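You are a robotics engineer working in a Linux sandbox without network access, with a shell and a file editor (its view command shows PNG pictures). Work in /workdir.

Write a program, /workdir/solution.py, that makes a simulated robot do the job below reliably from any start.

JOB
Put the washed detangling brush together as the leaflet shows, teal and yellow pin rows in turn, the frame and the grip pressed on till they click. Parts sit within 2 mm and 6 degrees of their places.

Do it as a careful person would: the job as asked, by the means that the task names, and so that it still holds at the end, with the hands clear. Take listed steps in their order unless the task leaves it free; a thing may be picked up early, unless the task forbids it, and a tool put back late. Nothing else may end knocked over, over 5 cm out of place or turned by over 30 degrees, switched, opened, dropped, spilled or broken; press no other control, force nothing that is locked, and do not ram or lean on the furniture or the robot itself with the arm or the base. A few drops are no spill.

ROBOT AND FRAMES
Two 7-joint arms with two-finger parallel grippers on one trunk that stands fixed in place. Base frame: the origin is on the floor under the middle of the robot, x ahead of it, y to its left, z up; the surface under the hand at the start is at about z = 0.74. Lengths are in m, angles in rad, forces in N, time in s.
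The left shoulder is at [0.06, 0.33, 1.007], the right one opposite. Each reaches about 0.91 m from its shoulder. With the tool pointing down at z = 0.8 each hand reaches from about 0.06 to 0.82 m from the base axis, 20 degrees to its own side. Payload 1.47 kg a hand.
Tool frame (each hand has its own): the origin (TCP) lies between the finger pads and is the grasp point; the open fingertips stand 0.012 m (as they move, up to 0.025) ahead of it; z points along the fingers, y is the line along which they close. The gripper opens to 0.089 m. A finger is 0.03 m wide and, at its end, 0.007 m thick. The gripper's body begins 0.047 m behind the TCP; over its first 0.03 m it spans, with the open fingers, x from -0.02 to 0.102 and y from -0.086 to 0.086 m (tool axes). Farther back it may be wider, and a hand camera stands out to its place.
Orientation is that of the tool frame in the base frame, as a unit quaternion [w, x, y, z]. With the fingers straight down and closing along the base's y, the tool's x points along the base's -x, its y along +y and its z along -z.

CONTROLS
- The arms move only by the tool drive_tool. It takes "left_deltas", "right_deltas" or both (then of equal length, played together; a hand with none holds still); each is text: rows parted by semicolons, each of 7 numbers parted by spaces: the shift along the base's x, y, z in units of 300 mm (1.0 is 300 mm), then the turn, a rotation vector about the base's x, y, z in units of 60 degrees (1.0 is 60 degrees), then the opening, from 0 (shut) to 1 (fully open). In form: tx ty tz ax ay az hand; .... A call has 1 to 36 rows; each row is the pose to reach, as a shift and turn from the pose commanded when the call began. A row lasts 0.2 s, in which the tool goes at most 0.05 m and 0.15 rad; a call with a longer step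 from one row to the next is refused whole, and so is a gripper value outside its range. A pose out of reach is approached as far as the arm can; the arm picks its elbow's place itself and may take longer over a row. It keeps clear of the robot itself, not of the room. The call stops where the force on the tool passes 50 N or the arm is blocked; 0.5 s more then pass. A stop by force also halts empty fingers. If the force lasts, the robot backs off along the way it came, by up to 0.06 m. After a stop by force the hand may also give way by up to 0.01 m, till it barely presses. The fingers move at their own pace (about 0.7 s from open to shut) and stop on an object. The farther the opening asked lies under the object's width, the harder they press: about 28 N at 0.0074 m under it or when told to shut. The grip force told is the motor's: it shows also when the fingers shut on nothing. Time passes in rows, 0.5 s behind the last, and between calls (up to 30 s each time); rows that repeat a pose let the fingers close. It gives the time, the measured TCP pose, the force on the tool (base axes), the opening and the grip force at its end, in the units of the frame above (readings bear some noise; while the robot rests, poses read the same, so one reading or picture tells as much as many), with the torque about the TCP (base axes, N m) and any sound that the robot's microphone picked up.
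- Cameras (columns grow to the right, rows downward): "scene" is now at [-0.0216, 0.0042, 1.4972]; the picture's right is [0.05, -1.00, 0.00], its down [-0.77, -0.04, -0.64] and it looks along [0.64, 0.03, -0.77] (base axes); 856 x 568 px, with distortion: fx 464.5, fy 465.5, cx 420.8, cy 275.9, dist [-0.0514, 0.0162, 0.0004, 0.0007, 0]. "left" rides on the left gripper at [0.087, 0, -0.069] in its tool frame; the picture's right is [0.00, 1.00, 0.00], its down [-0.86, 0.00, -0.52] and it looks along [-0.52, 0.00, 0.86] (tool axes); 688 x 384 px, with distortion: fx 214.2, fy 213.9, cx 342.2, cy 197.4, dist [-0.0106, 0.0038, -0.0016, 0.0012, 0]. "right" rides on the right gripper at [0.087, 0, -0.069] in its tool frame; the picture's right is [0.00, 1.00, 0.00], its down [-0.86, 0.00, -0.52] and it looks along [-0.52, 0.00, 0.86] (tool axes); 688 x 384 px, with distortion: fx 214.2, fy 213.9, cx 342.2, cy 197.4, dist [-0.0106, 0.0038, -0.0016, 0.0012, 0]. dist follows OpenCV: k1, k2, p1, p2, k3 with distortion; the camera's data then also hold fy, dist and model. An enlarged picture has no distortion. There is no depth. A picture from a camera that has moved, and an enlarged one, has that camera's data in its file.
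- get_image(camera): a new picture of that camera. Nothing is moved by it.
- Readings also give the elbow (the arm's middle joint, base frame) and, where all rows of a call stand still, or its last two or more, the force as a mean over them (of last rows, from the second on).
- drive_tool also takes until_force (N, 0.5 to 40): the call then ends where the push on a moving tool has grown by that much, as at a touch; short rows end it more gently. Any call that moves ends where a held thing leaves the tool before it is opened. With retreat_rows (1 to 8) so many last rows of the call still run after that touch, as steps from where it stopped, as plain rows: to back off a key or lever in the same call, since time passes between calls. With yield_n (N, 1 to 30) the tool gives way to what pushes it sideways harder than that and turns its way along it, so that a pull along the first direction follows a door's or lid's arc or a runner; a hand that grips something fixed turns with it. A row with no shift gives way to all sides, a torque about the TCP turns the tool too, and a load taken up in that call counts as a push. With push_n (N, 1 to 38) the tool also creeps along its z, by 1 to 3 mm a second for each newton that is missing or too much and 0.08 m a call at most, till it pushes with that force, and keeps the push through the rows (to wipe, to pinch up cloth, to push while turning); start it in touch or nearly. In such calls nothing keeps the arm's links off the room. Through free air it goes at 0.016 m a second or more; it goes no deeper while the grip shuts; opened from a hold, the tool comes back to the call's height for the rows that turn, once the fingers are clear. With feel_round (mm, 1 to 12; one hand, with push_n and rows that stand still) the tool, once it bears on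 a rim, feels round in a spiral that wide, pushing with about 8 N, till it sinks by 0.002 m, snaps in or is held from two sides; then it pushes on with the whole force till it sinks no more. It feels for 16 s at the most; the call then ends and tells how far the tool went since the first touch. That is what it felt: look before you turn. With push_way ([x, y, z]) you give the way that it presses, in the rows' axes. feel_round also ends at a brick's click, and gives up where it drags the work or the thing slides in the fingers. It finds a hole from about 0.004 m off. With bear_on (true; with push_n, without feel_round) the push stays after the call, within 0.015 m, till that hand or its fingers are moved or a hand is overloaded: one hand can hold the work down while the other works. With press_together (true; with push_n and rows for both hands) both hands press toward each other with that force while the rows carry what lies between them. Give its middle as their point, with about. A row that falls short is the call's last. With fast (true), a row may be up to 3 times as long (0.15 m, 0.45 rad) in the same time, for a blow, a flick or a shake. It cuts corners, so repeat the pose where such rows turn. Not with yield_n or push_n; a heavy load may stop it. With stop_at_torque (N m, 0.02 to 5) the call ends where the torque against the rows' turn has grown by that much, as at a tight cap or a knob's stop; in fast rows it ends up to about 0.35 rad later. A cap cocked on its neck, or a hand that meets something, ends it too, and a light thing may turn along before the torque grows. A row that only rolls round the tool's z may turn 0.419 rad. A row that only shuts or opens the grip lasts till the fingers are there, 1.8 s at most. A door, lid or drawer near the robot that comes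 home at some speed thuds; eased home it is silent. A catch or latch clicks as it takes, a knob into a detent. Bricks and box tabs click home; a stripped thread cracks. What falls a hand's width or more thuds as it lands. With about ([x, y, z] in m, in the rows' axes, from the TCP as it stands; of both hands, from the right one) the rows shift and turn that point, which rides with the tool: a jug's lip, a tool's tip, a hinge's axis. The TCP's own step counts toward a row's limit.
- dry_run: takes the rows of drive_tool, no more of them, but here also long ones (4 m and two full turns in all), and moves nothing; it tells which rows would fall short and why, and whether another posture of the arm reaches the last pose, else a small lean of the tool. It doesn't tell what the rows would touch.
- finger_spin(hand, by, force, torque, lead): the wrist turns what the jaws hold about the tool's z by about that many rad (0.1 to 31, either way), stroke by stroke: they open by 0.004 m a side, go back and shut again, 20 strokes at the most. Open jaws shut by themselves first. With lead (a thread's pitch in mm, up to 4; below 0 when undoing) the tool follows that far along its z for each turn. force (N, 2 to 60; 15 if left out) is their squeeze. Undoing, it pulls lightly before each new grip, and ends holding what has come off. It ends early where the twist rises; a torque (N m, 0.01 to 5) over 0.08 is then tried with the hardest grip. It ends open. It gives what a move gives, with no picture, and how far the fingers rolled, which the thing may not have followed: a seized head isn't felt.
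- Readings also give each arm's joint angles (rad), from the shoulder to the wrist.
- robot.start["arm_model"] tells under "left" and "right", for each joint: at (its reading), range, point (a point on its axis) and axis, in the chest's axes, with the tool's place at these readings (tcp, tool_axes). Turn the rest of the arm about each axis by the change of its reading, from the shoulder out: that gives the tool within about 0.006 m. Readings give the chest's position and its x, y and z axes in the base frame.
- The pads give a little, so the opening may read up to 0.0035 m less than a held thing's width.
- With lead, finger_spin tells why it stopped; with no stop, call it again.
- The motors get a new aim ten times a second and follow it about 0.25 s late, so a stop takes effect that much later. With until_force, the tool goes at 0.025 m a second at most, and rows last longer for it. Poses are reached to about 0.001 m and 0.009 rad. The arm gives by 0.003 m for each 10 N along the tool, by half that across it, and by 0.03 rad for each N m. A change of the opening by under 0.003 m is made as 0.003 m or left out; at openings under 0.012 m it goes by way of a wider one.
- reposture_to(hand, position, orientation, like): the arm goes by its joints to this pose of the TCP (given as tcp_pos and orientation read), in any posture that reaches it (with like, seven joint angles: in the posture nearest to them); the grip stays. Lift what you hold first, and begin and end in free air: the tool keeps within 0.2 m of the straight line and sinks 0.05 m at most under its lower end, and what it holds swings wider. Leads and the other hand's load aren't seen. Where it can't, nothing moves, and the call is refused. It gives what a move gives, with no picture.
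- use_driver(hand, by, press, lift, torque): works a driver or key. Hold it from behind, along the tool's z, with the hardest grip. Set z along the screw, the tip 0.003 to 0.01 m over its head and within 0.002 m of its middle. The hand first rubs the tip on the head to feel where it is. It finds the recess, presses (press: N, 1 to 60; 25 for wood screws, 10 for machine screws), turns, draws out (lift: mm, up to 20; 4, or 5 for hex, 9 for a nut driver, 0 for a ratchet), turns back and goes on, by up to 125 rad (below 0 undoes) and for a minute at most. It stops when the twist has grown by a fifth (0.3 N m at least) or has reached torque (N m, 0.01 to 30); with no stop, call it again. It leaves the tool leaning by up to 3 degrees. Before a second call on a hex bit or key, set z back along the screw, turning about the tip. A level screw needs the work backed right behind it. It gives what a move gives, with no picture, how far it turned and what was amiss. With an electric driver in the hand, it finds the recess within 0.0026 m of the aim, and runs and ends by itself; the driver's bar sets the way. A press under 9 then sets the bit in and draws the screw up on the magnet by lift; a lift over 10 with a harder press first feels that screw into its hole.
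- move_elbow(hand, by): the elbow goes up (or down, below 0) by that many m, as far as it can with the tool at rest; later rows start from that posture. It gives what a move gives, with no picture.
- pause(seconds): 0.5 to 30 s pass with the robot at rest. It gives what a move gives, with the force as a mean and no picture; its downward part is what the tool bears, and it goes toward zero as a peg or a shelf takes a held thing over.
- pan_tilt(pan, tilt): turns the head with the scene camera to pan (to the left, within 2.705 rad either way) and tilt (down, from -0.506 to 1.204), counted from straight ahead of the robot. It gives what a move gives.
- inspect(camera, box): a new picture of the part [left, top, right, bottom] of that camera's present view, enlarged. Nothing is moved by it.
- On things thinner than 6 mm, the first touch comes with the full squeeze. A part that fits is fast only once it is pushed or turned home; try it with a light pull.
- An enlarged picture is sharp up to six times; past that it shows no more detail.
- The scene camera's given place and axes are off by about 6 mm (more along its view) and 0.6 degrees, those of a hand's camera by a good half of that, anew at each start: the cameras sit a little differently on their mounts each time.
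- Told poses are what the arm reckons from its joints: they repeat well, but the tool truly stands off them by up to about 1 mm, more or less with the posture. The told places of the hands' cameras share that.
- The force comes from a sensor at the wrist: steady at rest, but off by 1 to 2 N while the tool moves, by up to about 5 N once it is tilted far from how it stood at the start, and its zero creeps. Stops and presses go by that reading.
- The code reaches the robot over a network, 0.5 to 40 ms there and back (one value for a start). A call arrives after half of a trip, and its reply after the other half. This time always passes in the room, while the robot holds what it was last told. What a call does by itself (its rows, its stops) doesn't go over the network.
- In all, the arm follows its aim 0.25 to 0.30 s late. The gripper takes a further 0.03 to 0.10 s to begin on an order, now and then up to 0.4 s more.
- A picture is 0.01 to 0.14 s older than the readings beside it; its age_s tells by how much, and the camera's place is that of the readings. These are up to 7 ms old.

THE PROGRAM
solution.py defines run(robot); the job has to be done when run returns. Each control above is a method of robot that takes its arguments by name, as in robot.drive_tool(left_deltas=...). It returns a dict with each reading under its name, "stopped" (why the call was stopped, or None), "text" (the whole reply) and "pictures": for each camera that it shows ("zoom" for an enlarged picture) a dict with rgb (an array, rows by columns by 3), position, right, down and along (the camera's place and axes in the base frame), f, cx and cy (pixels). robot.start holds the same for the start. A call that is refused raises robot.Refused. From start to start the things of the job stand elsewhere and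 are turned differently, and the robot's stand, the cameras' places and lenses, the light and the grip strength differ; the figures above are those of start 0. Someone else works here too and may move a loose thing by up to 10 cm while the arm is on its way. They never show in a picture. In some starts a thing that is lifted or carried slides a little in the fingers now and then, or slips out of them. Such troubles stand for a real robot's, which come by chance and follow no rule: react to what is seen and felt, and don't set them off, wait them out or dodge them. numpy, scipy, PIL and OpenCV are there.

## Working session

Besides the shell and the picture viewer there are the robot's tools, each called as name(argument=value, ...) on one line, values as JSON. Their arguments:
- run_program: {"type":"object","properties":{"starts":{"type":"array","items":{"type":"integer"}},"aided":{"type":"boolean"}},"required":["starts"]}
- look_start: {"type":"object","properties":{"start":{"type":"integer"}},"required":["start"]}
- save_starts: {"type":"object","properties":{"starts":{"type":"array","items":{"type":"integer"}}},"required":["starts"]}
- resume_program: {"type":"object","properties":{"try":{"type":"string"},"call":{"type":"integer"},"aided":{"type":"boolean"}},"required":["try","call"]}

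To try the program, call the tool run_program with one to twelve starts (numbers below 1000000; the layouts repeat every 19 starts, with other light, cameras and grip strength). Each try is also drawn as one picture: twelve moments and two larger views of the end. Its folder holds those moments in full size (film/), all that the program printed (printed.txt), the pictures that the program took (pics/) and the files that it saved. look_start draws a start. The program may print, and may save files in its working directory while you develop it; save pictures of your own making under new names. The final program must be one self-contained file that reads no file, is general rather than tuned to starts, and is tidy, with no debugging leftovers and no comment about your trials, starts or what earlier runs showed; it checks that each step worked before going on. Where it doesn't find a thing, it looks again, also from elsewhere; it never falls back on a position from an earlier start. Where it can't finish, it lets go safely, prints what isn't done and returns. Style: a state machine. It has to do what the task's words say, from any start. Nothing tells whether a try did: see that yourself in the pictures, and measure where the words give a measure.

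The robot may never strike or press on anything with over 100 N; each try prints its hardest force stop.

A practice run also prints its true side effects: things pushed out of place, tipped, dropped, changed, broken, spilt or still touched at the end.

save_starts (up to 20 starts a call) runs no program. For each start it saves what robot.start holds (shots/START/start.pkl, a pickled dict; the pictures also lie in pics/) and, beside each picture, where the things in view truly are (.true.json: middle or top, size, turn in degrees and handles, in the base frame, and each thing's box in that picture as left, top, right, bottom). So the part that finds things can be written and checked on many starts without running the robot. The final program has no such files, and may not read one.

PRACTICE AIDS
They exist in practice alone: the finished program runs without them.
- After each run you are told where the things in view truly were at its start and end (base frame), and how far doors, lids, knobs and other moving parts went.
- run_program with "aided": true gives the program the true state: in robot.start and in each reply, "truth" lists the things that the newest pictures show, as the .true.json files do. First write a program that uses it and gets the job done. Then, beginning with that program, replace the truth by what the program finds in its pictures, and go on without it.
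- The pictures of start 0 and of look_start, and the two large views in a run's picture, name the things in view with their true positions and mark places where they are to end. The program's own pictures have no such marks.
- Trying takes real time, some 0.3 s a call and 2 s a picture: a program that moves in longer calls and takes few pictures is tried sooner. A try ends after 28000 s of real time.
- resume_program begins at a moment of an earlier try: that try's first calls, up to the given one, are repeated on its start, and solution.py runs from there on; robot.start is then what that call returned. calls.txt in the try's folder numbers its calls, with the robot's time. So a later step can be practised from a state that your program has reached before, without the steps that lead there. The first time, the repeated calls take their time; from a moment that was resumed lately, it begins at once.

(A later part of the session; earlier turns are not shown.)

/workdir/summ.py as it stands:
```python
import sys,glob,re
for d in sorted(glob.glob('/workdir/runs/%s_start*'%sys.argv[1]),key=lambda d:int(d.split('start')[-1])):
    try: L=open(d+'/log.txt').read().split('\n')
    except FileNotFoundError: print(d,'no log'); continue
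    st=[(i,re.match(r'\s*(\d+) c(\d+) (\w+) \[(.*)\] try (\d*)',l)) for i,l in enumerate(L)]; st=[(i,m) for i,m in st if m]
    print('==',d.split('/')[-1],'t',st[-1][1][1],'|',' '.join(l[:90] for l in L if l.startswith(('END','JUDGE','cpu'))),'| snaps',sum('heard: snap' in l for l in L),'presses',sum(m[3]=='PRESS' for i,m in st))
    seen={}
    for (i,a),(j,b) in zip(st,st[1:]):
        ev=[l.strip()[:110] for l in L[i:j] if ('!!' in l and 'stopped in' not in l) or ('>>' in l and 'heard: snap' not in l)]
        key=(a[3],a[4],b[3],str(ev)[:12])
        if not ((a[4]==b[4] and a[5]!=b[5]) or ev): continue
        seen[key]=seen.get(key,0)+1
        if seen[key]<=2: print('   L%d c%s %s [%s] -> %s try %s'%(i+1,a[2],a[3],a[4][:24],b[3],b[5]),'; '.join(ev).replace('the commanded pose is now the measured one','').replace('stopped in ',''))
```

run_program(starts=[6,11,13,14,16,18], aided=true)

```text
start 6: the program ran to its end; ended at 602 s after 393 calls; force stops 0; side effects: none; picture: runs/019_start6/film.png
truly, at the start (base frame, m): brush back middle [0.642, 0.12, 0.748], turned -24.0 degrees; slotted pad middle [0.514, 0.35, 0.753], turned 61.0 degrees; long pin row middle [0.563, -0.081, 0.763], turned -94.0 degrees; short pin row middle [0.663, -0.087, 0.76], turned -94.0 degrees; long pin row middle [0.56, -0.136, 0.763], turned -94.0 degrees; short pin row middle [0.66, -0.142, 0.76], turned -94.0 degrees; long pin row middle [0.557, -0.191, 0.763], turned -94.0 degrees; short pin row middle [0.656, -0.197, 0.76], turned -94.0 degrees; long pin row middle [0.553, -0.246, 0.763], turned -94.0 degrees; grey frame middle [0.646, 0.387, 0.759], turned -76.0 degrees; handle grip middle [0.629, 0.285, 0.755], turned 37.0 degrees; parts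 board middle [0.648, -0.176, 0.747], turned -94.0 degrees
truly, at the end (base frame, m): brush back middle [0.386, 0.054, 0.747], turned 89.0 degrees; slotted pad middle [0.385, 0.001, 0.753], turned -91.0 degrees; long pin row middle [0.385, 0.014, 0.766], turned -91.0 degrees; short pin row middle [0.385, -0.025, 0.763], turned -91.0 degrees; long pin row middle [0.384, -0.012, 0.766], turned -91.0 degrees; short pin row middle [0.385, 0.0, 0.763], turned -91.0 degrees; long pin row middle [0.384, -0.038, 0.766], turned -91.0 degrees; short pin row middle [0.386, 0.026, 0.763], turned -91.0 degrees; long pin row middle [0.386, 0.039, 0.766], turned -91.0 degrees; grey frame middle [0.385, 0.001, 0.76], turned -91.0 degrees; handle grip middle [0.387, 0.114, 0.756], turned 89.0 degrees; folded teal t-shirt middle [0.503, 0.796, 0.769], turned -89.0 degrees

start 11: the program ran to its end; ended at 599 s after 391 calls; force stops 0; side effects: none; picture: runs/019_start11/film.png
truly, at the start (base frame, m): brush back middle [0.608, 0.159, 0.748], turned -104.0 degrees; slotted pad middle [0.463, 0.392, 0.753], turned -89.0 degrees; long pin row middle [0.524, -0.026, 0.763], turned -91.0 degrees; short pin row middle [0.624, -0.028, 0.76], turned -91.0 degrees; long pin row middle [0.523, -0.081, 0.763], turned -91.0 degrees; short pin row middle [0.623, -0.083, 0.76], turned -91.0 degrees; long pin row middle [0.522, -0.136, 0.763], turned -91.0 degrees; short pin row middle [0.622, -0.138, 0.76], turned -91.0 degrees; long pin row middle [0.521, -0.191, 0.763], turned -91.0 degrees; grey frame middle [0.606, 0.424, 0.759], turned -92.0 degrees; handle grip middle [0.703, 0.457, 0.755], turned 98.0 degrees; parts board middle [0.612, -0.118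, 0.747], turned -91.0 degrees
truly, at the end (base frame, m): brush back middle [0.387, 0.06, 0.747], turned 89.0 degrees; slotted pad middle [0.386, 0.007, 0.753], turned 89.0 degrees; long pin row middle [0.387, 0.046, 0.766], turned -91.0 degrees; short pin row middle [0.385, -0.019, 0.763], turned -91.0 degrees; long pin row middle [0.386, 0.02, 0.766], turned -91.0 degrees; short pin row middle [0.386, 0.007, 0.763], turned -91.0 degrees; long pin row middle [0.386, -0.006, 0.766], turned -91.0 degrees; short pin row middle [0.386, 0.033, 0.763], turned -91.0 degrees; long pin row middle [0.385, -0.032, 0.766], turned -91.0 degrees; grey frame middle [0.386, 0.007, 0.76], turned 89.0 degrees; handle grip middle [0.387, 0.12, 0.756], turned 89.0 degrees

start 13: the program ran to its end; ended at 634 s after 428 calls; force stops 0; side effects: pressed on wallx- with the arm or base; picture: runs/019_start13/film.png
truly, at the start (base frame, m): brush back middle [0.562, 0.255, 0.748], turned 9.0 degrees; slotted pad middle [0.481, 0.442, 0.753], turned -63.0 degrees; long pin row middle [0.497, 0.016, 0.763], turned -92.0 degrees; short pin row middle [0.597, 0.013, 0.76], turned -92.0 degrees; long pin row middle [0.495, -0.039, 0.763], turned -92.0 degrees; short pin row middle [0.595, -0.042, 0.76], turned -92.0 degrees; long pin row middle [0.494, -0.094, 0.763], turned -92.0 degrees; short pin row middle [0.594, -0.097, 0.76], turned -92.0 degrees; long pin row middle [0.492, -0.149, 0.763], turned -92.0 degrees; grey frame middle [0.61, 0.496, 0.759], turned -94.0 degrees; handle grip middle [0.689, 0.458, 0.755], turned -162.0 degrees; parts board middle [0.584, -0.077, 0.747], turned -92.0 degrees
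truly, at the end (base frame, m): brush back middle [0.363, 0.064, 0.747], turned 89.0 degrees; slotted pad middle [0.362, 0.01, 0.753], turned -91.0 degrees; long pin row middle [0.362, 0.024, 0.766], turned -91.0 degrees; short pin row middle [0.363, 0.037, 0.763], turned -91.0 degrees; long pin row middle [0.362, -0.002, 0.766], turned -91.0 degrees; short pin row middle [0.362, 0.011, 0.763], turned -91.0 degrees; long pin row middle [0.361, -0.028, 0.766], turned -91.0 degrees; short pin row middle [0.362, -0.016, 0.763], turned -92.0 degrees; long pin row middle [0.363, 0.049, 0.766], turned -91.0 degrees; grey frame middle [0.362, 0.011, 0.76], turned 89.0 degrees; handle grip middle [0.364, 0.124, 0.756], turned 89.0 degrees

start 14: the program ran to its end; ended at 599 s after 396 calls; force stops 0; side effects: none; picture: runs/019_start14/film.png
truly, at the start (base frame, m): brush back middle [0.665, 0.067, 0.748], turned 29.0 degrees; slotted pad middle [0.515, 0.355, 0.753], turned -170.0 degrees; long pin row middle [0.576, -0.125, 0.763], turned -96.0 degrees; short pin row middle [0.675, -0.135, 0.76], turned -96.0 degrees; long pin row middle [0.57, -0.18, 0.763], turned -96.0 degrees; short pin row middle [0.67, -0.19, 0.76], turned -96.0 degrees; long pin row middle [0.565, -0.235, 0.763], turned -96.0 degrees; short pin row middle [0.665, -0.244, 0.76], turned -96.0 degrees; long pin row middle [0.56, -0.29, 0.763], turned -96.0 degrees; grey frame middle [0.66, 0.377, 0.759], turned -86.0 degrees; handle grip middle [0.729, 0.403, 0.755], turned 75.0 degrees; parts board middle [0.657, -0.224, 0.747], turned -96.0 degrees; parts board middle [0.648, 0.407, 0.747], turned -86.0 degrees
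truly, at the end (base frame, m): brush back middle [0.389, 0.057, 0.747], turned 89.0 degrees; slotted pad middle [0.388, 0.003, 0.753], turned 89.0 degrees; long pin row middle [0.387, -0.036, 0.766], turned -91.0 degrees; short pin row middle [0.388, -0.023, 0.763], turned -91.0 degrees; long pin row middle [0.387, -0.01, 0.766], turned -91.0 degrees; short pin row middle [0.388, 0.003, 0.763], turned -91.0 degrees; long pin row middle [0.388, 0.016, 0.766], turned -91.0 degrees; short pin row middle [0.388, 0.029, 0.763], turned -91.0 degrees; long pin row middle [0.388, 0.042, 0.766], turned -91.0 degrees; grey frame middle [0.388, 0.003, 0.76], turned 89.0 degrees; handle grip middle [0.39, 0.116, 0.756], turned 89.0 degrees; folded teal t-shirt middle [0.503, 0.796, 0.769], turned -89.0 degrees

start 16: the program ran to its end; ended at 731 s after 487 calls; force stops 0; side effects: none; picture: runs/019_start16/film.png
truly, at the start (base frame, m): brush back middle [0.669, 0.052, 0.748], turned -172.0 degrees; slotted pad middle [0.549, 0.323, 0.751], turned 100.0 degrees; long pin row middle [0.608, -0.158, 0.763], turned -95.0 degrees; short pin row middle [0.707, -0.166, 0.76], turned -95.0 degrees; long pin row middle [0.603, -0.213, 0.763], turned -95.0 degrees; short pin row middle [0.703, -0.221, 0.76], turned -95.0 degrees; long pin row middle [0.598, -0.267, 0.763], turned -95.0 degrees; short pin row middle [0.698, -0.276, 0.76], turned -95.0 degrees; long pin row middle [0.594, -0.322, 0.763], turned -95.0 degrees; grey frame middle [0.725, 0.295, 0.759], turned -90.0 degrees; handle grip middle [0.661, 0.288, 0.755], turned -68.0 degrees; parts board middle [0.715, 0.325, 0.747], turned -90.0 degrees; parts board middle [0.69, -0.255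, 0.747], turned -95.0 degrees
truly, at the end (base frame, m): brush back middle [0.397, 0.054, 0.747], turned 89.0 degrees; slotted pad middle [0.395, 0.0, 0.753], turned 88.0 degrees; long pin row middle [0.396, 0.039, 0.766], turned -92.0 degrees; short pin row middle [0.394, -0.026, 0.763], turned -91.0 degrees; long pin row middle [0.394, -0.039, 0.766], turned -92.0 degrees; short pin row middle [0.395, 0.0, 0.763], turned -92.0 degrees; long pin row middle [0.395, -0.013, 0.766], turned -91.0 degrees; short pin row middle [0.396, 0.026, 0.763], turned -92.0 degrees; long pin row middle [0.396, 0.013, 0.766], turned -92.0 degrees; grey frame middle [0.395, 0.0, 0.76], turned -92.0 degrees; handle grip middle [0.398, 0.113, 0.756], turned 89.0 degrees

start 18: the program ran to its end; ended at 685 s after 455 calls; force stops 0; side effects: pressed on wallx- with the arm or base; picture: runs/019_start18/film.png
truly, at the start (base frame, m): brush back middle [0.628, 0.206, 0.748], turned 179.0 degrees; slotted pad middle [0.474, 0.419, 0.752], turned -18.0 degrees; long pin row middle [0.571, 0.014, 0.763], turned -92.0 degrees; short pin row middle [0.671, 0.011, 0.76], turned -92.0 degrees; long pin row middle [0.569, -0.041, 0.763], turned -92.0 degrees; short pin row middle [0.669, -0.044, 0.76], turned -92.0 degrees; long pin row middle [0.568, -0.096, 0.763], turned -92.0 degrees; short pin row middle [0.668, -0.099, 0.76], turned -92.0 degrees; long pin row middle [0.566, -0.151, 0.763], turned -92.0 degrees; grey frame middle [0.628, 0.529, 0.759], turned -75.0 degrees; handle grip middle [0.71, 0.649, 0.755], turned -177.0 degrees; parts board middle [0.658, -0.079, 0.747], turned -92.0 degrees
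truly, at the end (base frame, m): brush back middle [0.386, 0.055, 0.747], turned 88.0 degrees; slotted pad middle [0.384, 0.001, 0.753], turned -92.0 degrees; long pin row middle [0.386, 0.04, 0.766], turned -92.0 degrees; short pin row middle [0.383, -0.025, 0.763], turned -93.0 degrees; long pin row middle [0.384, 0.014, 0.766], turned -92.0 degrees; short pin row middle [0.384, 0.001, 0.763], turned -93.0 degrees; long pin row middle [0.383, -0.038, 0.766], turned -93.0 degrees; short pin row middle [0.385, 0.027, 0.763], turned -93.0 degrees; long pin row middle [0.384, -0.012, 0.766], turned -92.0 degrees; grey frame middle [0.384, 0.002, 0.76], turned 87.0 degrees; handle grip middle [0.388, 0.114, 0.756], turned 88.0 degrees
```

```bash
cd /workdir; python3 summ.py 019; ls runs/019_start13; head -30 runs/019_start13/printed.txt; grep -rl "wall" runs/*/ --include=*.txt | head
```

```text
== 019_start6 t 595 | JUDGE ['frame pressed on off [-0.1  0.7  1. ] tilt 0'] END todo [] cpu 93 | snaps 2 presses 13
== 019_start11 t 593 | JUDGE ['frame pressed on off [-0.1  0.7  1. ] tilt 0'] END todo [] cpu 92 | snaps 2 presses 12
   L291 c328 LAY_DOWN [grip pressed in] -> FIND try 1 
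== 019_start13 t 628 | JUDGE ['frame pressed on off [-0.1  0.7  1. ] tilt 0'] END todo [] cpu 94 | snaps 2 presses 12
   L28 c68 FIND [pad in the back] -> RECOVER try 1 >> the right forearm leant on something, up to 32 N | row 16 (right hand): the arm was blocked; the
   L31 c70 RECOVER [pad in the back] -> FIND try 1 >> the right forearm leant on something, up to 27 N | row 2 (right hand): the arm was blocked; the 
   L33 c71 FIND [pad in the back] -> RECOVER try 2 >> the right forearm leant on something, up to 58 N | hardest press of base, trunk or arm so far: 58 N | stopp
   L36 c72 RECOVER [pad in the back] -> FIND try 2 >> hardest press of base, trunk or arm so far: 58 N
   L41 c74 RECOVER [pad in the back] -> FIND try 3 >> the right forearm leant on something, up to 42 N | hardest press of base, trunk or arm so far: 58 N | stopp
   L46 c76 RECOVER [pad in the back] -> FIND try 4 >> hardest press of base, trunk or arm so far: 83 N
   L53 c79 FIND [pad in the back] -> PICK try 5 >> the right forearm leant on something, up to 5 N | hardest press of base, trunk or arm so far: 83 N; >> the right forearm leant on something, up to 18 N | hardest press of base, trunk or arm so far: 83 N
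   L57 c84 PICK [pad in the back] -> CARRY try 5 >> the right forearm leant on something, up to 21 N | hardest press of base, trunk or arm so far: 83 N; >> the right forearm leant on something, up to 19 N | hardest press of base, trunk or arm so far: 83 N; >> the right forearm leant on something, up to 19 N | hardest press of base, trunk or arm so far: 83 N; >> the right forearm leant on something, up to 18 N | hardest press of base, trunk or arm so far: 83 N; >> the right forearm leant on something, up to 18 N | hardest press of base, trunk or arm so far: 83 N; >> the right forearm leant on something, up to 18 N | hardest press of base, trunk or arm so far: 83 N
   L70 c92 ALIGN [pad in the back] -> INSERT try 5 >> the right forearm leant on something, up to 20 N | hardest press of base, trunk or arm so far: 83 N; >> the right forearm leant on something, up to 17 N | hardest press of base, trunk or arm so far: 83 N; >> the right forearm leant on something, up to 18 N | hardest press of base, trunk or arm so far: 83 N; >> the right forearm leant on something, up to 16 N | hardest press of base, trunk or arm so far: 83 N; >> the right forearm leant on something, up to 16 N | hardest press of base, trunk or arm so far: 83 N
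   L84 c99 INSERT [pad in the back] -> CHECK try 5 >> the right forearm leant on something, up to 16 N | hardest press of base, trunk or arm so far: 83 N; >> the right forearm leant on something, up to 17 N | hardest press of base, trunk or arm so far: 83 N; >> the right forearm leant on something, up to 16 N | hardest press of base, trunk or arm so far: 83 N; >> the right forearm leant on something, up to 18 N | hardest press of base, trunk or arm so far: 83 N
   L90 c103 CHECK [pad in the back] -> PRESS try 5 >> the right forearm leant on something, up to 18 N | hardest press of base, trunk or arm so far: 83 N; >> the right forearm leant on something, up to 17 N | hardest press of base, trunk or arm so far: 83 N; >> the right forearm leant on something, up to 16 N | hardest press of base, trunk or arm so far: 83 N
   L98 c107 FIND [teal pin row in slot 1] -> PICK try 0 >> the right forearm leant on something, up to 19 N | hardest press of base, trunk or arm so far: 83 N; >> the right forearm leant on something, up to 28 N | hardest press of base, trunk or arm so far: 83 N; >> the right forearm leant on something, up to 15 N | hardest press of base, trunk or arm so far: 83 N; >> the right forearm leant on something, up to 15 N | hardest press of base, trunk or arm so far: 83 N; >> hardest press of base, trunk or arm so far: 83 N; >> hardest press of base, trunk or arm so far: 83 N
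   L108 c116 PICK [teal pin row in slot 1] -> CARRY try 0 >> hardest press of base, trunk or arm so far: 83 N; >> hardest press of base, trunk or arm so far: 83 N; >> hardest press of base, trunk or arm so far: 83 N; >> hardest press of base, trunk or arm so far: 83 N; >> hardest press of base, trunk or arm so far: 83 N; >> hardest press of base, trunk or arm so far: 83 N
   L123 c124 ALIGN [teal pin row in slot 1] -> INSERT try 0 >> hardest press of base, trunk or arm so far: 83 N; >> hardest press of base, trunk or arm so far: 83 N; >> hardest press of base, trunk or arm so far: 83 N; >> hardest press of base, trunk or arm so far: 83 N
   L136 c130 INSERT [teal pin row in slot 1] -> CHECK try 0 >> hardest press of base, trunk or arm so far: 83 N; >> hardest press of base, trunk or arm so far: 83 N; >> hardest press of base, trunk or arm so far: 83 N; >> hardest press of base, trunk or arm so far: 83 N
   L142 c134 CHECK [teal pin row in slot 1] -> PRESS try 0 >> hardest press of base, trunk or arm so far: 83 N; >> hardest press of base, trunk or arm so far: 83 N; >> hardest press of base, trunk or arm so far: 83 N
   L151 c138 PICK [teal pin row in slot 3] -> CARRY try 0 >> hardest press of base, trunk or arm so far: 83 N; >> hardest press of base, trunk or arm so far: 83 N; >> hardest press of base, trunk or arm so far: 83 N; >> hardest press of base, trunk or arm so far: 83 N; >> hardest press of base, trunk or arm so far: 83 N; >> hardest press of base, trunk or arm so far: 83 N; >> hardest press of base, trunk or arm so far: 83 N
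   L166 c147 ALIGN [teal pin row in slot 3] -> INSERT try 0 >> hardest press of base, trunk or arm so far: 83 N; >> hardest press of base, trunk or arm so far: 83 N; >> hardest press of base, trunk or arm so far: 83 N; >> hardest press of base, trunk or arm so far: 83 N
   L179 c153 INSERT [teal pin row in slot 3] -> CHECK try 0 >> hardest press of base, trunk or arm so far: 83 N; >> hardest press of base, trunk or arm so far: 83 N; >> hardest press of base, trunk or arm so far: 83 N; >> hardest press of base, trunk or arm so far: 83 N
   L185 c157 CHECK [teal pin row in slot 3] -> PRESS try 0 >> hardest press of base, trunk or arm so far: 83 N; >> hardest press of base, trunk or arm so far: 83 N; >> hardest press of base, trunk or arm so far: 83 N
   L195 c161 PICK [teal pin row in slot 5] -> CARRY try 0 >> hardest press of base, trunk or arm so far: 83 N; >> hardest press of base, trunk or arm so far: 83 N; >> hardest press of base, trunk or arm so far: 83 N; >> hardest press of base, trunk or arm so far: 83 N; >> hardest press of base, trunk or arm so far: 83 N; >> hardest press of base, trunk or arm so far: 83 N; >> hardest press of base, trunk or arm so far: 83 N
   L209 c170 ALIGN [teal pin row in slot 5] -> INSERT try 0 >> hardest press of base, trunk or arm so far: 83 N; >> hardest press of base, trunk or arm so far: 83 N; >> hardest press of base, trunk or arm so far: 83 N; >> hardest press of base, trunk or arm so far: 83 N
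   L222 c176 INSERT [teal pin row in slot 5] -> CHECK try 0 >> hardest press of base, trunk or arm so far: 83 N; >> hardest press of base, trunk or arm so far: 83 N; >> hardest press of base, trunk or arm so far: 83 N; >> hardest press of base, trunk or arm so far: 83 N
   L228 c180 CHECK [teal pin row in slot 5] -> PRESS try 0 >> hardest press of base, trunk or arm so far: 83 N; >> hardest press of base, trunk or arm so far: 83 N; >> hardest press of base, trunk or arm so far: 83 N
   L238 c184 FIND [teal pin row in slot 7] -> RECOVER try 1 >> hardest press of base, trunk or arm so far: 83 N; >> hardest press of base, trunk or arm so far: 83 N; >> the right forearm leant on something, up to 21 N | hardest press of base, trunk or arm so far: 83 N | stopp
   L243 c188 RECOVER [teal pin row in slot 7] -> FIND try 1 >> hardest press of base, trunk or arm so far: 83 N
   L245 c189 FIND [teal pin row in slot 7] -> RECOVER try 2 >> the right forearm leant on something, up to 23 N | hardest press of base, trunk or arm so far: 83 N | stopp
   L248 c190 RECOVER [teal pin row in slot 7] -> FIND try 2 >> hardest press of base, trunk or arm so far: 83 N
   L250 c191 FIND [teal pin row in slot 7] -> RECOVER try 3 >> the right forearm leant on something, up to 24 N | hardest press of base, trunk or arm so far: 83 N | stopp
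   L253 c192 RECOVER [teal pin row in slot 7] -> FIND try 3 >> the right forearm leant on something, up to 30 N | hardest press of base, trunk or arm so far: 83 N
   L263 c196 RECOVER [teal pin row in slot 7] -> FIND try 5 >> the right forearm leant on something, up to 35 N | hardest press of base, trunk or arm so far: 83 N | stopp
   L265 c197 FIND [teal pin row in slot 7] -> PICK try 5 >> the right forearm leant on something, up to 5 N | hardest press of base, trunk or arm so far: 83 N; >> the right forearm leant on something, up to 6 N | hardest press of base, trunk or arm so far: 83 N; >> hardest press of base, trunk or arm so far: 83 N; >> hardest press of base, trunk or arm so far: 83 N; >> hardest press of base, trunk or arm so far: 83 N
   L272 c206 PICK [teal pin row in slot 7] -> CARRY try 5 >> hardest press of base, trunk or arm so far: 83 N; >> hardest press of base, trunk or arm so far: 83 N; >> hardest press of base, trunk or arm so far: 83 N; >> hardest press of base, trunk or arm so far: 83 N; >> hardest press of base, trunk or arm so far: 83 N; >> hardest press of base, trunk or arm so far: 83 N
   L283 c213 ALIGN [teal pin row in slot 7] -> INSERT try 5 >> hardest press of base, trunk or arm so far: 83 N; >> hardest press of base, trunk or arm so far: 83 N; >> hardest press of base, trunk or arm so far: 83 N; >> hardest press of base, trunk or arm so far: 83 N
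   L296 c219 INSERT [teal pin row in slot 7] -> CHECK try 5 >> hardest press of base, trunk or arm so far: 83 N; >> hardest press of base, trunk or arm so far: 83 N; >> hardest press of base, trunk or arm so far: 83 N; >> hardest press of base, trunk or arm so far: 83 N
   L302 c223 CHECK [teal pin row in slot 7] -> PRESS try 5 >> hardest press of base, trunk or arm so far: 83 N; >> hardest press of base, trunk or arm so far: 83 N; >> hardest press of base, trunk or arm so far: 83 N
   L313 c227 FIND [yellow pin row in slot 2] -> RECOVER try 1 >> hardest press of base, trunk or arm so far: 83 N; >> the right forearm leant on something, up to 32 N | hardest press of base, trunk or arm so far: 83 N | stopp
   L317 c229 RECOVER [yellow pin row in slot 2] -> FIND try 1 >> the right forearm leant on something, up to 26 N | hardest press of base, trunk or arm so far: 83 N | stopp
   L319 c230 FIND [yellow pin row in slot 2] -> RECOVER try 2 >> the right forearm leant on something, up to 54 N | hardest press of base, trunk or arm so far: 83 N | stopp
   L322 c231 RECOVER [yellow pin row in slot 2] -> FIND try 2 >> hardest press of base, trunk or arm so far: 83 N
   L324 c232 FIND [yellow pin row in slot 2] -> RECOVER try 3 >> the right forearm leant on something, up to 27 N | hardest press of base, trunk or arm so far: 83 N | stopp
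   L327 c233 RECOVER [yellow pin row in slot 2] -> FIND try 3 >> hardest press of base, trunk or arm so far: 83 N
   L332 c235 RECOVER [yellow pin row in slot 2] -> FIND try 4 >> the right forearm leant on something, up to 21 N | hardest press of base, trunk or arm so far: 83 N
   L349 c242 FIND [yellow pin row in slot 2] -> PICK try 7 >> hardest press of base, trunk or arm so far: 83 N; >> hardest press of base, trunk or arm so far: 83 N; >> hardest press of base, trunk or arm so far: 83 N; >> hardest press of base, trunk or arm so far: 83 N; >> hardest press of base, trunk or arm so far: 83 N; >> hardest press of base, trunk or arm so far: 83 N; >> hardest press of base, trunk or arm so far: 83 N; >> hardest press of base, trunk or arm so far: 83 N
   L359 c254 PICK [yellow pin row in slot 2] -> CARRY try 7 >> hardest press of base, trunk or arm so far: 83 N; >> hardest press of base, trunk or arm so far: 83 N; >> hardest press of base, trunk or arm so far: 83 N; >> hardest press of base, trunk or arm so far: 83 N; >> hardest press of base, trunk or arm so far: 83 N; >> hardest press of base, trunk or arm so far: 83 N; >> hardest press of base, trunk or arm so far: 83 N
   L371 c262 ALIGN [yellow pin row in slot 2] -> INSERT try 7 >> hardest press of base, trunk or arm so far: 83 N; >> hardest press of base, trunk or arm so far: 83 N; >> hardest press of base, trunk or arm so far: 83 N; >> hardest press of base, trunk or arm so far: 83 N
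   L384 c268 INSERT [yellow pin row in slot 2] -> CHECK try 7 >> hardest press of base, trunk or arm so far: 83 N; >> hardest press of base, trunk or arm so far: 83 N; >> hardest press of base, trunk or arm so far: 83 N; >> hardest press of base, trunk or arm so far: 83 N
   L390 c272 CHECK [yellow pin row in slot 2] -> PRESS try 7 >> hardest press of base, trunk or arm so far: 83 N; >> hardest press of base, trunk or arm so far: 83 N; >> hardest press of base, trunk or arm so far: 83 N
   L402 c276 FIND [yellow pin row in slot 4] -> PICK try 0 >> hardest press of base, trunk or arm so far: 83 N; >> hardest press of base, trunk or arm so far: 83 N; >> hardest press of base, trunk or arm so far: 83 N
   L408 c281 PICK [yellow pin row in slot 4] -> CARRY try 0 >> hardest press of base, trunk or arm so far: 83 N; >> hardest press of base, trunk or arm so far: 83 N; >> hardest press of base, trunk or arm so far: 83 N; >> hardest press of base, trunk or arm so far: 83 N; >> hardest press of base, trunk or arm so far: 83 N; >> hardest press of base, trunk or arm so far: 83 N; >> hardest press of base, trunk or arm so far: 83 N; >> hardest press of base, trunk or arm so far: 83 N
   L424 c291 ALIGN [yellow pin row in slot 4] -> INSERT try 0 >> hardest press of base, trunk or arm so far: 83 N; >> hardest press of base, trunk or arm so far: 83 N; >> hardest press of base, trunk or arm so far: 83 N; >> hardest press of base, trunk or arm so far: 83 N
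   L437 c297 INSERT [yellow pin row in slot 4] -> CHECK try 0 >> hardest press of base, trunk or arm so far: 83 N; >> hardest press of base, trunk or arm so far: 83 N; >> hardest press of base, trunk or arm so far: 83 N; >> hardest press of base, trunk or arm so far: 83 N
   L443 c301 CHECK [yellow pin row in slot 4] -> PRESS try 0 >> hardest press of base, trunk or arm so far: 83 N; >> hardest press of base, trunk or arm so far: 83 N; >> hardest press of base, trunk or arm so far: 83 N
   L457 c305 PICK [yellow pin row in slot 6] -> CARRY try 0 >> hardest press of base, trunk or arm so far: 83 N; >> hardest press of base, trunk or arm so far: 83 N; >> hardest press of base, trunk or arm so far: 83 N; >> hardest press of base, trunk or arm so far: 83 N; >> hardest press of base, trunk or arm so far: 83 N; >> hardest press of base, trunk or arm so far: 83 N; >> hardest press of base, trunk or arm so far: 83 N; >> hardest press of base, trunk or arm so far: 83 N; >> hardest press of base, trunk or arm so far: 83 N; >> hardest press of base, trunk or arm so far: 83 N; >> hardest press of base, trunk or arm so far: 83 N
< truncated lines 60-74 >
...f base, trunk or arm so far: 83 N; >> hardest press of base, trunk or arm so far: 83 N
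   L623 c411 CHECK [grip pressed in] -> PRESS try 0 >> hardest press of base, trunk or arm so far: 83 N; >> hardest press of base, trunk or arm so far: 83 N; >> hardest press of base, trunk or arm so far: 83 N
   L629 c415 PRESS [grip pressed in] -> CHECK try 0 >> hardest press of base, trunk or arm so far: 83 N; >> hardest press of base, trunk or arm so far: 83 N; >> hardest press of base, trunk or arm so far: 83 N; >> hardest press of base, trunk or arm so far: 83 N; >> hardest press of base, trunk or arm so far: 83 N
   L636 c421 CHECK [grip pressed in] -> PRESS try 0 >> hardest press of base, trunk or arm so far: 83 N; >> hardest press of base, trunk or arm so far: 83 N; >> hardest press of base, trunk or arm so far: 83 N
== 019_start14 t 592 | JUDGE ['frame pressed on off [-0.1 -0.3  1. ] tilt 0'] END todo [] cpu 95 | snaps 2 presses 12
   L291 c333 LAY_DOWN [grip pressed in] -> FIND try 1 
== 019_start16 t 724 | JUDGE ['frame pressed on off [-1.1 -0.3  1. ] tilt 0'] END todo [] cpu 116 | snaps 2 presses 13
   L173 c222 ALIGN [yellow pin row in slot 2] -> RECOVER try 1 >> row 3 (right hand): the held thing left the tool; 
   L177 c223 LET_GO [yellow pin row in slot 2] -> FIND try 2 
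   L216 c268 ALIGN [yellow pin row in slot 4] -> RECOVER try 1 >> row 8 (right hand): the held thing left the tool; 
   L220 c270 LET_GO [yellow pin row in slot 4] -> FIND try 2 
   L316 c419 FIND_BRUSH [frame pressed on] -> CHECK try 1 
   L320 c426 FIND_BRUSH [frame pressed on] -> CHECK try 2 
== 019_start18 t 679 | JUDGE ['frame pressed on off [-0.1  0.7  1. ] tilt 0'] END todo [] cpu 104 | snaps 2 presses 12
   L163 c196 FIND [yellow pin row in slot 2] -> RECOVER try 1 >> the right forearm leant on something, up to 32 N | hardest press of base, trunk or arm so far: 31 N | stopp
   L166 c198 RECOVER [yellow pin row in slot 2] -> FIND try 1 >> hardest press of base, trunk or arm so far: 31 N
   L168 c199 FIND [yellow pin row in slot 2] -> RECOVER try 2 >> the right forearm leant on something, up to 16 N | hardest press of base, trunk or arm so far: 31 N | stopp
   L171 c200 RECOVER [yellow pin row in slot 2] -> FIND try 2 >> the right forearm leant on something, up to 33 N | hardest press of base, trunk or arm so far: 31 N | stopp
   L176 c202 RECOVER [yellow pin row in slot 2] -> FIND try 3 >> hardest press of base, trunk or arm so far: 59 N
   L186 c206 RECOVER [yellow pin row in slot 2] -> FIND try 5 >> the right forearm leant on something, up to 27 N | hardest press of base, trunk or arm so far: 59 N | stopp
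   L203 c213 FIND [yellow pin row in slot 2] -> PICK try 8 >> the right forearm leant on something, up to 7 N | hardest press of base, trunk or arm so far: 73 N; >> the right forearm leant on something, up to 6 N | hardest press of base, trunk or arm so far: 73 N; >> the right forearm leant on something, up to 6 N | hardest press of base, trunk or arm so far: 73 N; >> hardest press of base, trunk or arm so far: 73 N; >> hardest press of base, trunk or arm so far: 73 N; >> hardest press of base, trunk or arm so far: 73 N; >> hardest press of base, trunk or arm so far: 73 N; >> hardest press of base, trunk or arm so far: 73 N; >> hardest press of base, trunk or arm so far: 73 N
   L214 c226 PICK [yellow pin row in slot 2] -> CARRY try 8 >> hardest press of base, trunk or arm so far: 73 N; >> hardest press of base, trunk or arm so far: 73 N; >> hardest press of base, trunk or arm so far: 73 N; >> hardest press of base, trunk or arm so far: 73 N; >> hardest press of base, trunk or arm so far: 73 N; >> hardest press of base, trunk or arm so far: 73 N; >> hardest press of base, trunk or arm so far: 73 N
   L226 c234 ALIGN [yellow pin row in slot 2] -> INSERT try 8 >> hardest press of base, trunk or arm so far: 73 N; >> hardest press of base, trunk or arm so far: 73 N; >> hardest press of base, trunk or arm so far: 73 N; >> hardest press of base, trunk or arm so far: 73 N
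   L239 c240 INSERT [yellow pin row in slot 2] -> CHECK try 8 >> hardest press of base, trunk or arm so far: 73 N; >> hardest press of base, trunk or arm so far: 73 N; >> hardest press of base, trunk or arm so far: 73 N; >> hardest press of base, trunk or arm so far: 73 N
   L245 c244 CHECK [yellow pin row in slot 2] -> PRESS try 8 >> hardest press of base, trunk or arm so far: 73 N; >> hardest press of base, trunk or arm so far: 73 N; >> hardest press of base, trunk or arm so far: 73 N
   L257 c248 FIND [yellow pin row in slot 4] -> PICK try 0 >> hardest press of base, trunk or arm so far: 73 N; >> hardest press of base, trunk or arm so far: 73 N; >> hardest press of base, trunk or arm so far: 73 N; >> hardest press of base, trunk or arm so far: 73 N; >> hardest press of base, trunk or arm so far: 73 N; >> hardest press of base, trunk or arm so far: 73 N; >> hardest press of base, trunk or arm so far: 73 N; >> hardest press of base, trunk or arm so far: 73 N
   L269 c262 PICK [yellow pin row in slot 4] -> CARRY try 0 >> hardest press of base, trunk or arm so far: 73 N; >> hardest press of base, trunk or arm so far: 73 N; >> hardest press of base, trunk or arm so far: 73 N; >> hardest press of base, trunk or arm so far: 73 N; >> hardest press of base, trunk or arm so far: 73 N; >> hardest press of base, trunk or arm so far: 73 N; >> hardest press of base, trunk or arm so far: 73 N; >> hardest press of base, trunk or arm so far: 73 N; >> hardest press of base, trunk or arm so far: 73 N
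   L283 c272 ALIGN [yellow pin row in slot 4] -> INSERT try 0 >> hardest press of base, trunk or arm so far: 73 N; >> hardest press of base, trunk or arm so far: 73 N; >> hardest press of base, trunk or arm so far: 73 N; >> hardest press of base, trunk or arm so far: 73 N
   L296 c278 INSERT [yellow pin row in slot 4] -> CHECK try 0 >> hardest press of base, trunk or arm so far: 73 N; >> hardest press of base, trunk or arm so far: 73 N; >> hardest press of base, trunk or arm so far: 73 N; >> hardest press of base, trunk or arm so far: 73 N
   L302 c282 CHECK [yellow pin row in slot 4] -> PRESS try 0 >> hardest press of base, trunk or arm so far: 73 N; >> hardest press of base, trunk or arm so far: 73 N; >> hardest press of base, trunk or arm so far: 73 N
   L315 c286 FIND [yellow pin row in slot 6] -> PICK try 0 >> hardest press of base, trunk or arm so far: 73 N; >> hardest press of base, trunk or arm so far: 73 N
   L319 c290 PICK [yellow pin row in slot 6] -> CARRY try 0 >> hardest press of base, trunk or arm so far: 73 N; >> hardest press of base, trunk or arm so far: 73 N; >> hardest press of base, trunk or arm so far: 73 N; >> hardest press of base, trunk or arm so far: 73 N; >> hardest press of base, trunk or arm so far: 73 N; >> hardest press of base, trunk or arm so far: 73 N
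   L332 c298 ALIGN [yellow pin row in slot 6] -> INSERT try 0 >> hardest press of base, trunk or arm so far: 73 N; >> hardest press of base, trunk or arm so far: 73 N; >> hardest press of base, trunk or arm so far: 73 N; >> hardest press of base, trunk or arm so far: 73 N
   L345 c304 INSERT [yellow pin row in slot 6] -> CHECK try 0 >> hardest press of base, trunk or arm so far: 73 N; >> hardest press of base, trunk or arm so far: 73 N; >> hardest press of base, trunk or arm so far: 73 N; >> hardest press of base, trunk or arm so far: 73 N
   L351 c308 CHECK [yellow pin row in slot 6] -> PRESS try 0 >> hardest press of base, trunk or arm so far: 73 N; >> hardest press of base, trunk or arm so far: 73 N; >> hardest press of base, trunk or arm so far: 73 N
   L365 c312 FIND [frame pressed on] -> RECOVER try 1 >> hardest press of base, trunk or arm so far: 73 N; >> the right forearm leant on something, up to 34 N | hardest press of base, trunk or arm so far: 73 N | stopp
   L369 c314 RECOVER [frame pressed on] -> FIND try 1 >> the right forearm leant on something, up to 35 N | hardest press of base, trunk or arm so far: 73 N | stopp
   L371 c315 FIND [frame pressed on] -> RECOVER try 2 >> the right forearm leant on something, up to 56 N | hardest press of base, trunk or arm so far: 73 N | stopp
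   L374 c316 RECOVER [frame pressed on] -> FIND try 2 >> hardest press of base, trunk or arm so far: 73 N
   L376 c317 FIND [frame pressed on] -> RECOVER try 3 >> the right forearm leant on something, up to 13 N | hardest press of base, trunk or arm so far: 73 N | stopp
   L379 c318 RECOVER [frame pressed on] -> FIND try 3 >> the right forearm leant on something, up to 38 N | hardest press of base, trunk or arm so far: 73 N | stopp
   L384 c320 RECOVER [frame pressed on] -> FIND try 4 >> hardest press of base, trunk or arm so far: 73 N
   L416 c333 FIND [frame pressed on] -> PICK try 10 >> hardest press of base, trunk or arm so far: 73 N; >> hardest press of base, trunk or arm so far: 73 N; >> hardest press of base, trunk or arm so far: 73 N
   L421 c339 PICK [frame pressed on] -> CARRY try 10 >> hardest press of base, trunk or arm so far: 73 N; >> hardest press of base, trunk or arm so far: 73 N; >> hardest press of base, trunk or arm so far: 73 N; >> hardest press of base, trunk or arm so far: 73 N; >> hardest press of base, trunk or arm so far: 73 N; >> hardest press of base, trunk or arm so far: 73 N
   L434 c347 ALIGN [frame pressed on] -> INSERT try 10 >> hardest press of base, trunk or arm so far: 73 N; >> hardest press of base, trunk or arm so far: 73 N; >> hardest press of base, trunk or arm so far: 73 N; >> hardest press of base, trunk or arm so far: 73 N; >> hardest press of base, trunk or arm so far: 73 N; >> hardest press of base, trunk or arm so far: 73 N
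   L449 c355 INSERT [frame pressed on] -> CHECK try 10 >> hardest press of base, trunk or arm so far: 73 N; >> hardest press of base, trunk or arm so far: 73 N; >> hardest press of base, trunk or arm so far: 73 N; >> hardest press of base, trunk or arm so far: 73 N
   L455 c359 CHECK [frame pressed on] -> PRESS try 10 >> hardest press of base, trunk or arm so far: 73 N; >> hardest press of base, trunk or arm so far: 73 N; >> hardest press of base, trunk or arm so far: 73 N
   L461 c363 PRESS [frame pressed on] -> CHECK try 10 >> hardest press of base, trunk or arm so far: 73 N; >> hardest press of base, trunk or arm so far: 73 N; >> hardest press of base, trunk or arm so far: 73 N; >> hardest press of base, trunk or arm so far: 73 N; >> hardest press of base, trunk or arm so far: 73 N; >> hardest press of base, trunk or arm so far: 73 N
   L469 c370 CHECK [frame pressed on] -> PRESS try 10 >> hardest press of base, trunk or arm so far: 73 N; >> hardest press of base, trunk or arm so far: 73 N; >> hardest press of base, trunk or arm so far: 73 N
   L477 c374 FIND [grip pressed in] -> PICK try 0 >> hardest press of base, trunk or arm so far: 73 N; >> hardest press of base, trunk or arm so far: 73 N; >> hardest press of base, trunk or arm so far: 73 N; >> hardest press of base, trunk or arm so far: 73 N
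   L483 c381 PICK [grip pressed in] -> CARRY try 0 >> hardest press of base, trunk or arm so far: 73 N; >> hardest press of base, trunk or arm so far: 73 N; >> hardest press of base, trunk or arm so far: 73 N; >> hardest press of base, trunk or arm so far: 73 N; >> hardest press of base, trunk or arm so far: 73 N; >> hardest press of base, trunk or arm so far: 73 N
   L496 c389 LAY_DOWN [grip pressed in] -> FIND try 1 >> hardest press of base, trunk or arm so far: 73 N; >> hardest press of base, trunk or arm so far: 73 N; >> hardest press of base, trunk or arm so far: 73 N; >> hardest press of base, trunk or arm so far: 73 N; >> hardest press of base, trunk or arm so far: 73 N; >> hardest press of base, trunk or arm so far: 73 N; >> hardest press of base, trunk or arm so far: 73 N
   L505 c396 FIND [grip pressed in] -> PICK try 1 >> hardest press of base, trunk or arm so far: 73 N; >> hardest press of base, trunk or arm so far: 73 N; >> hardest press of base, trunk or arm so far: 73 N; >> hardest press of base, trunk or arm so far: 73 N; >> hardest press of base, trunk or arm so far: 73 N; >> hardest press of base, trunk or arm so far: 73 N; >> hardest press of base, trunk or arm so far: 73 N; >> hardest press of base, trunk or arm so far: 73 N
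   L515 c407 PICK [grip pressed in] -> CARRY try 1 >> hardest press of base, trunk or arm so far: 73 N; >> hardest press of base, trunk or arm so far: 73 N; >> hardest press of base, trunk or arm so far: 73 N; >> hardest press of base, trunk or arm so far: 73 N; >> hardest press of base, trunk or arm so far: 73 N; >> hardest press of base, trunk or arm so far: 73 N; >> hardest press of base, trunk or arm so far: 73 N
   L527 c415 HAND_OVER [grip pressed in] -> CARRY try 1 >> hardest press of base, trunk or arm so far: 73 N; >> hardest press of base, trunk or arm so far: 73 N; >> hardest press of base, trunk or arm so far: 73 N; >> hardest press of base, trunk or arm so far: 73 N; >> hardest press of base, trunk or arm so far: 73 N; >> hardest press of base, trunk or arm so far: 73 N; >> hardest press of base, trunk or arm so far: 73 N; >> hardest press of base, trunk or arm so far: 73 N; >> hardest press of base, trunk or arm so far: 73 N; >> hardest press of base, trunk or arm so far: 73 N; >> hardest press of base, trunk or arm so far: 73 N; >> hardest press of base, trunk or arm so far: 73 N
   L543 c428 ALIGN [grip pressed in] -> INSERT try 1 >> hardest press of base, trunk or arm so far: 73 N; >> hardest press of base, trunk or arm so far: 73 N; >> hardest press of base, trunk or arm so far: 73 N; >> hardest press of base, trunk or arm so far: 73 N
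   L556 c434 INSERT [grip pressed in] -> CHECK try 1 >> hardest press of base, trunk or arm so far: 73 N; >> hardest press of base, trunk or arm so far: 73 N; >> hardest press of base, trunk or arm so far: 73 N; >> hardest press of base, trunk or arm so far: 73 N
   L562 c438 CHECK [grip pressed in] -> PRESS try 1 >> hardest press of base, trunk or arm so far: 73 N; >> hardest press of base, trunk or arm so far: 73 N; >> hardest press of base, trunk or arm so far: 73 N
   L568 c442 PRESS [grip pressed in] -> CHECK try 1 >> hardest press of base, trunk or arm so far: 73 N; >> hardest press of base, trunk or arm so far: 73 N; >> hardest press of base, trunk or arm so far: 73 N; >> hardest press of base, trunk or arm so far: 73 N; >> hardest press of base, trunk or arm so far: 73 N
   L575 c448 CHECK [grip pressed in] -> PRESS try 1 >> hardest press of base, trunk or arm so far: 73 N; >> hardest press of base, trunk or arm so far: 73 N; >> hardest press of base, trunk or arm so far: 73 N
calls.txt
film
film.png
log.txt
ov
pics
printed.txt
solution.py
```

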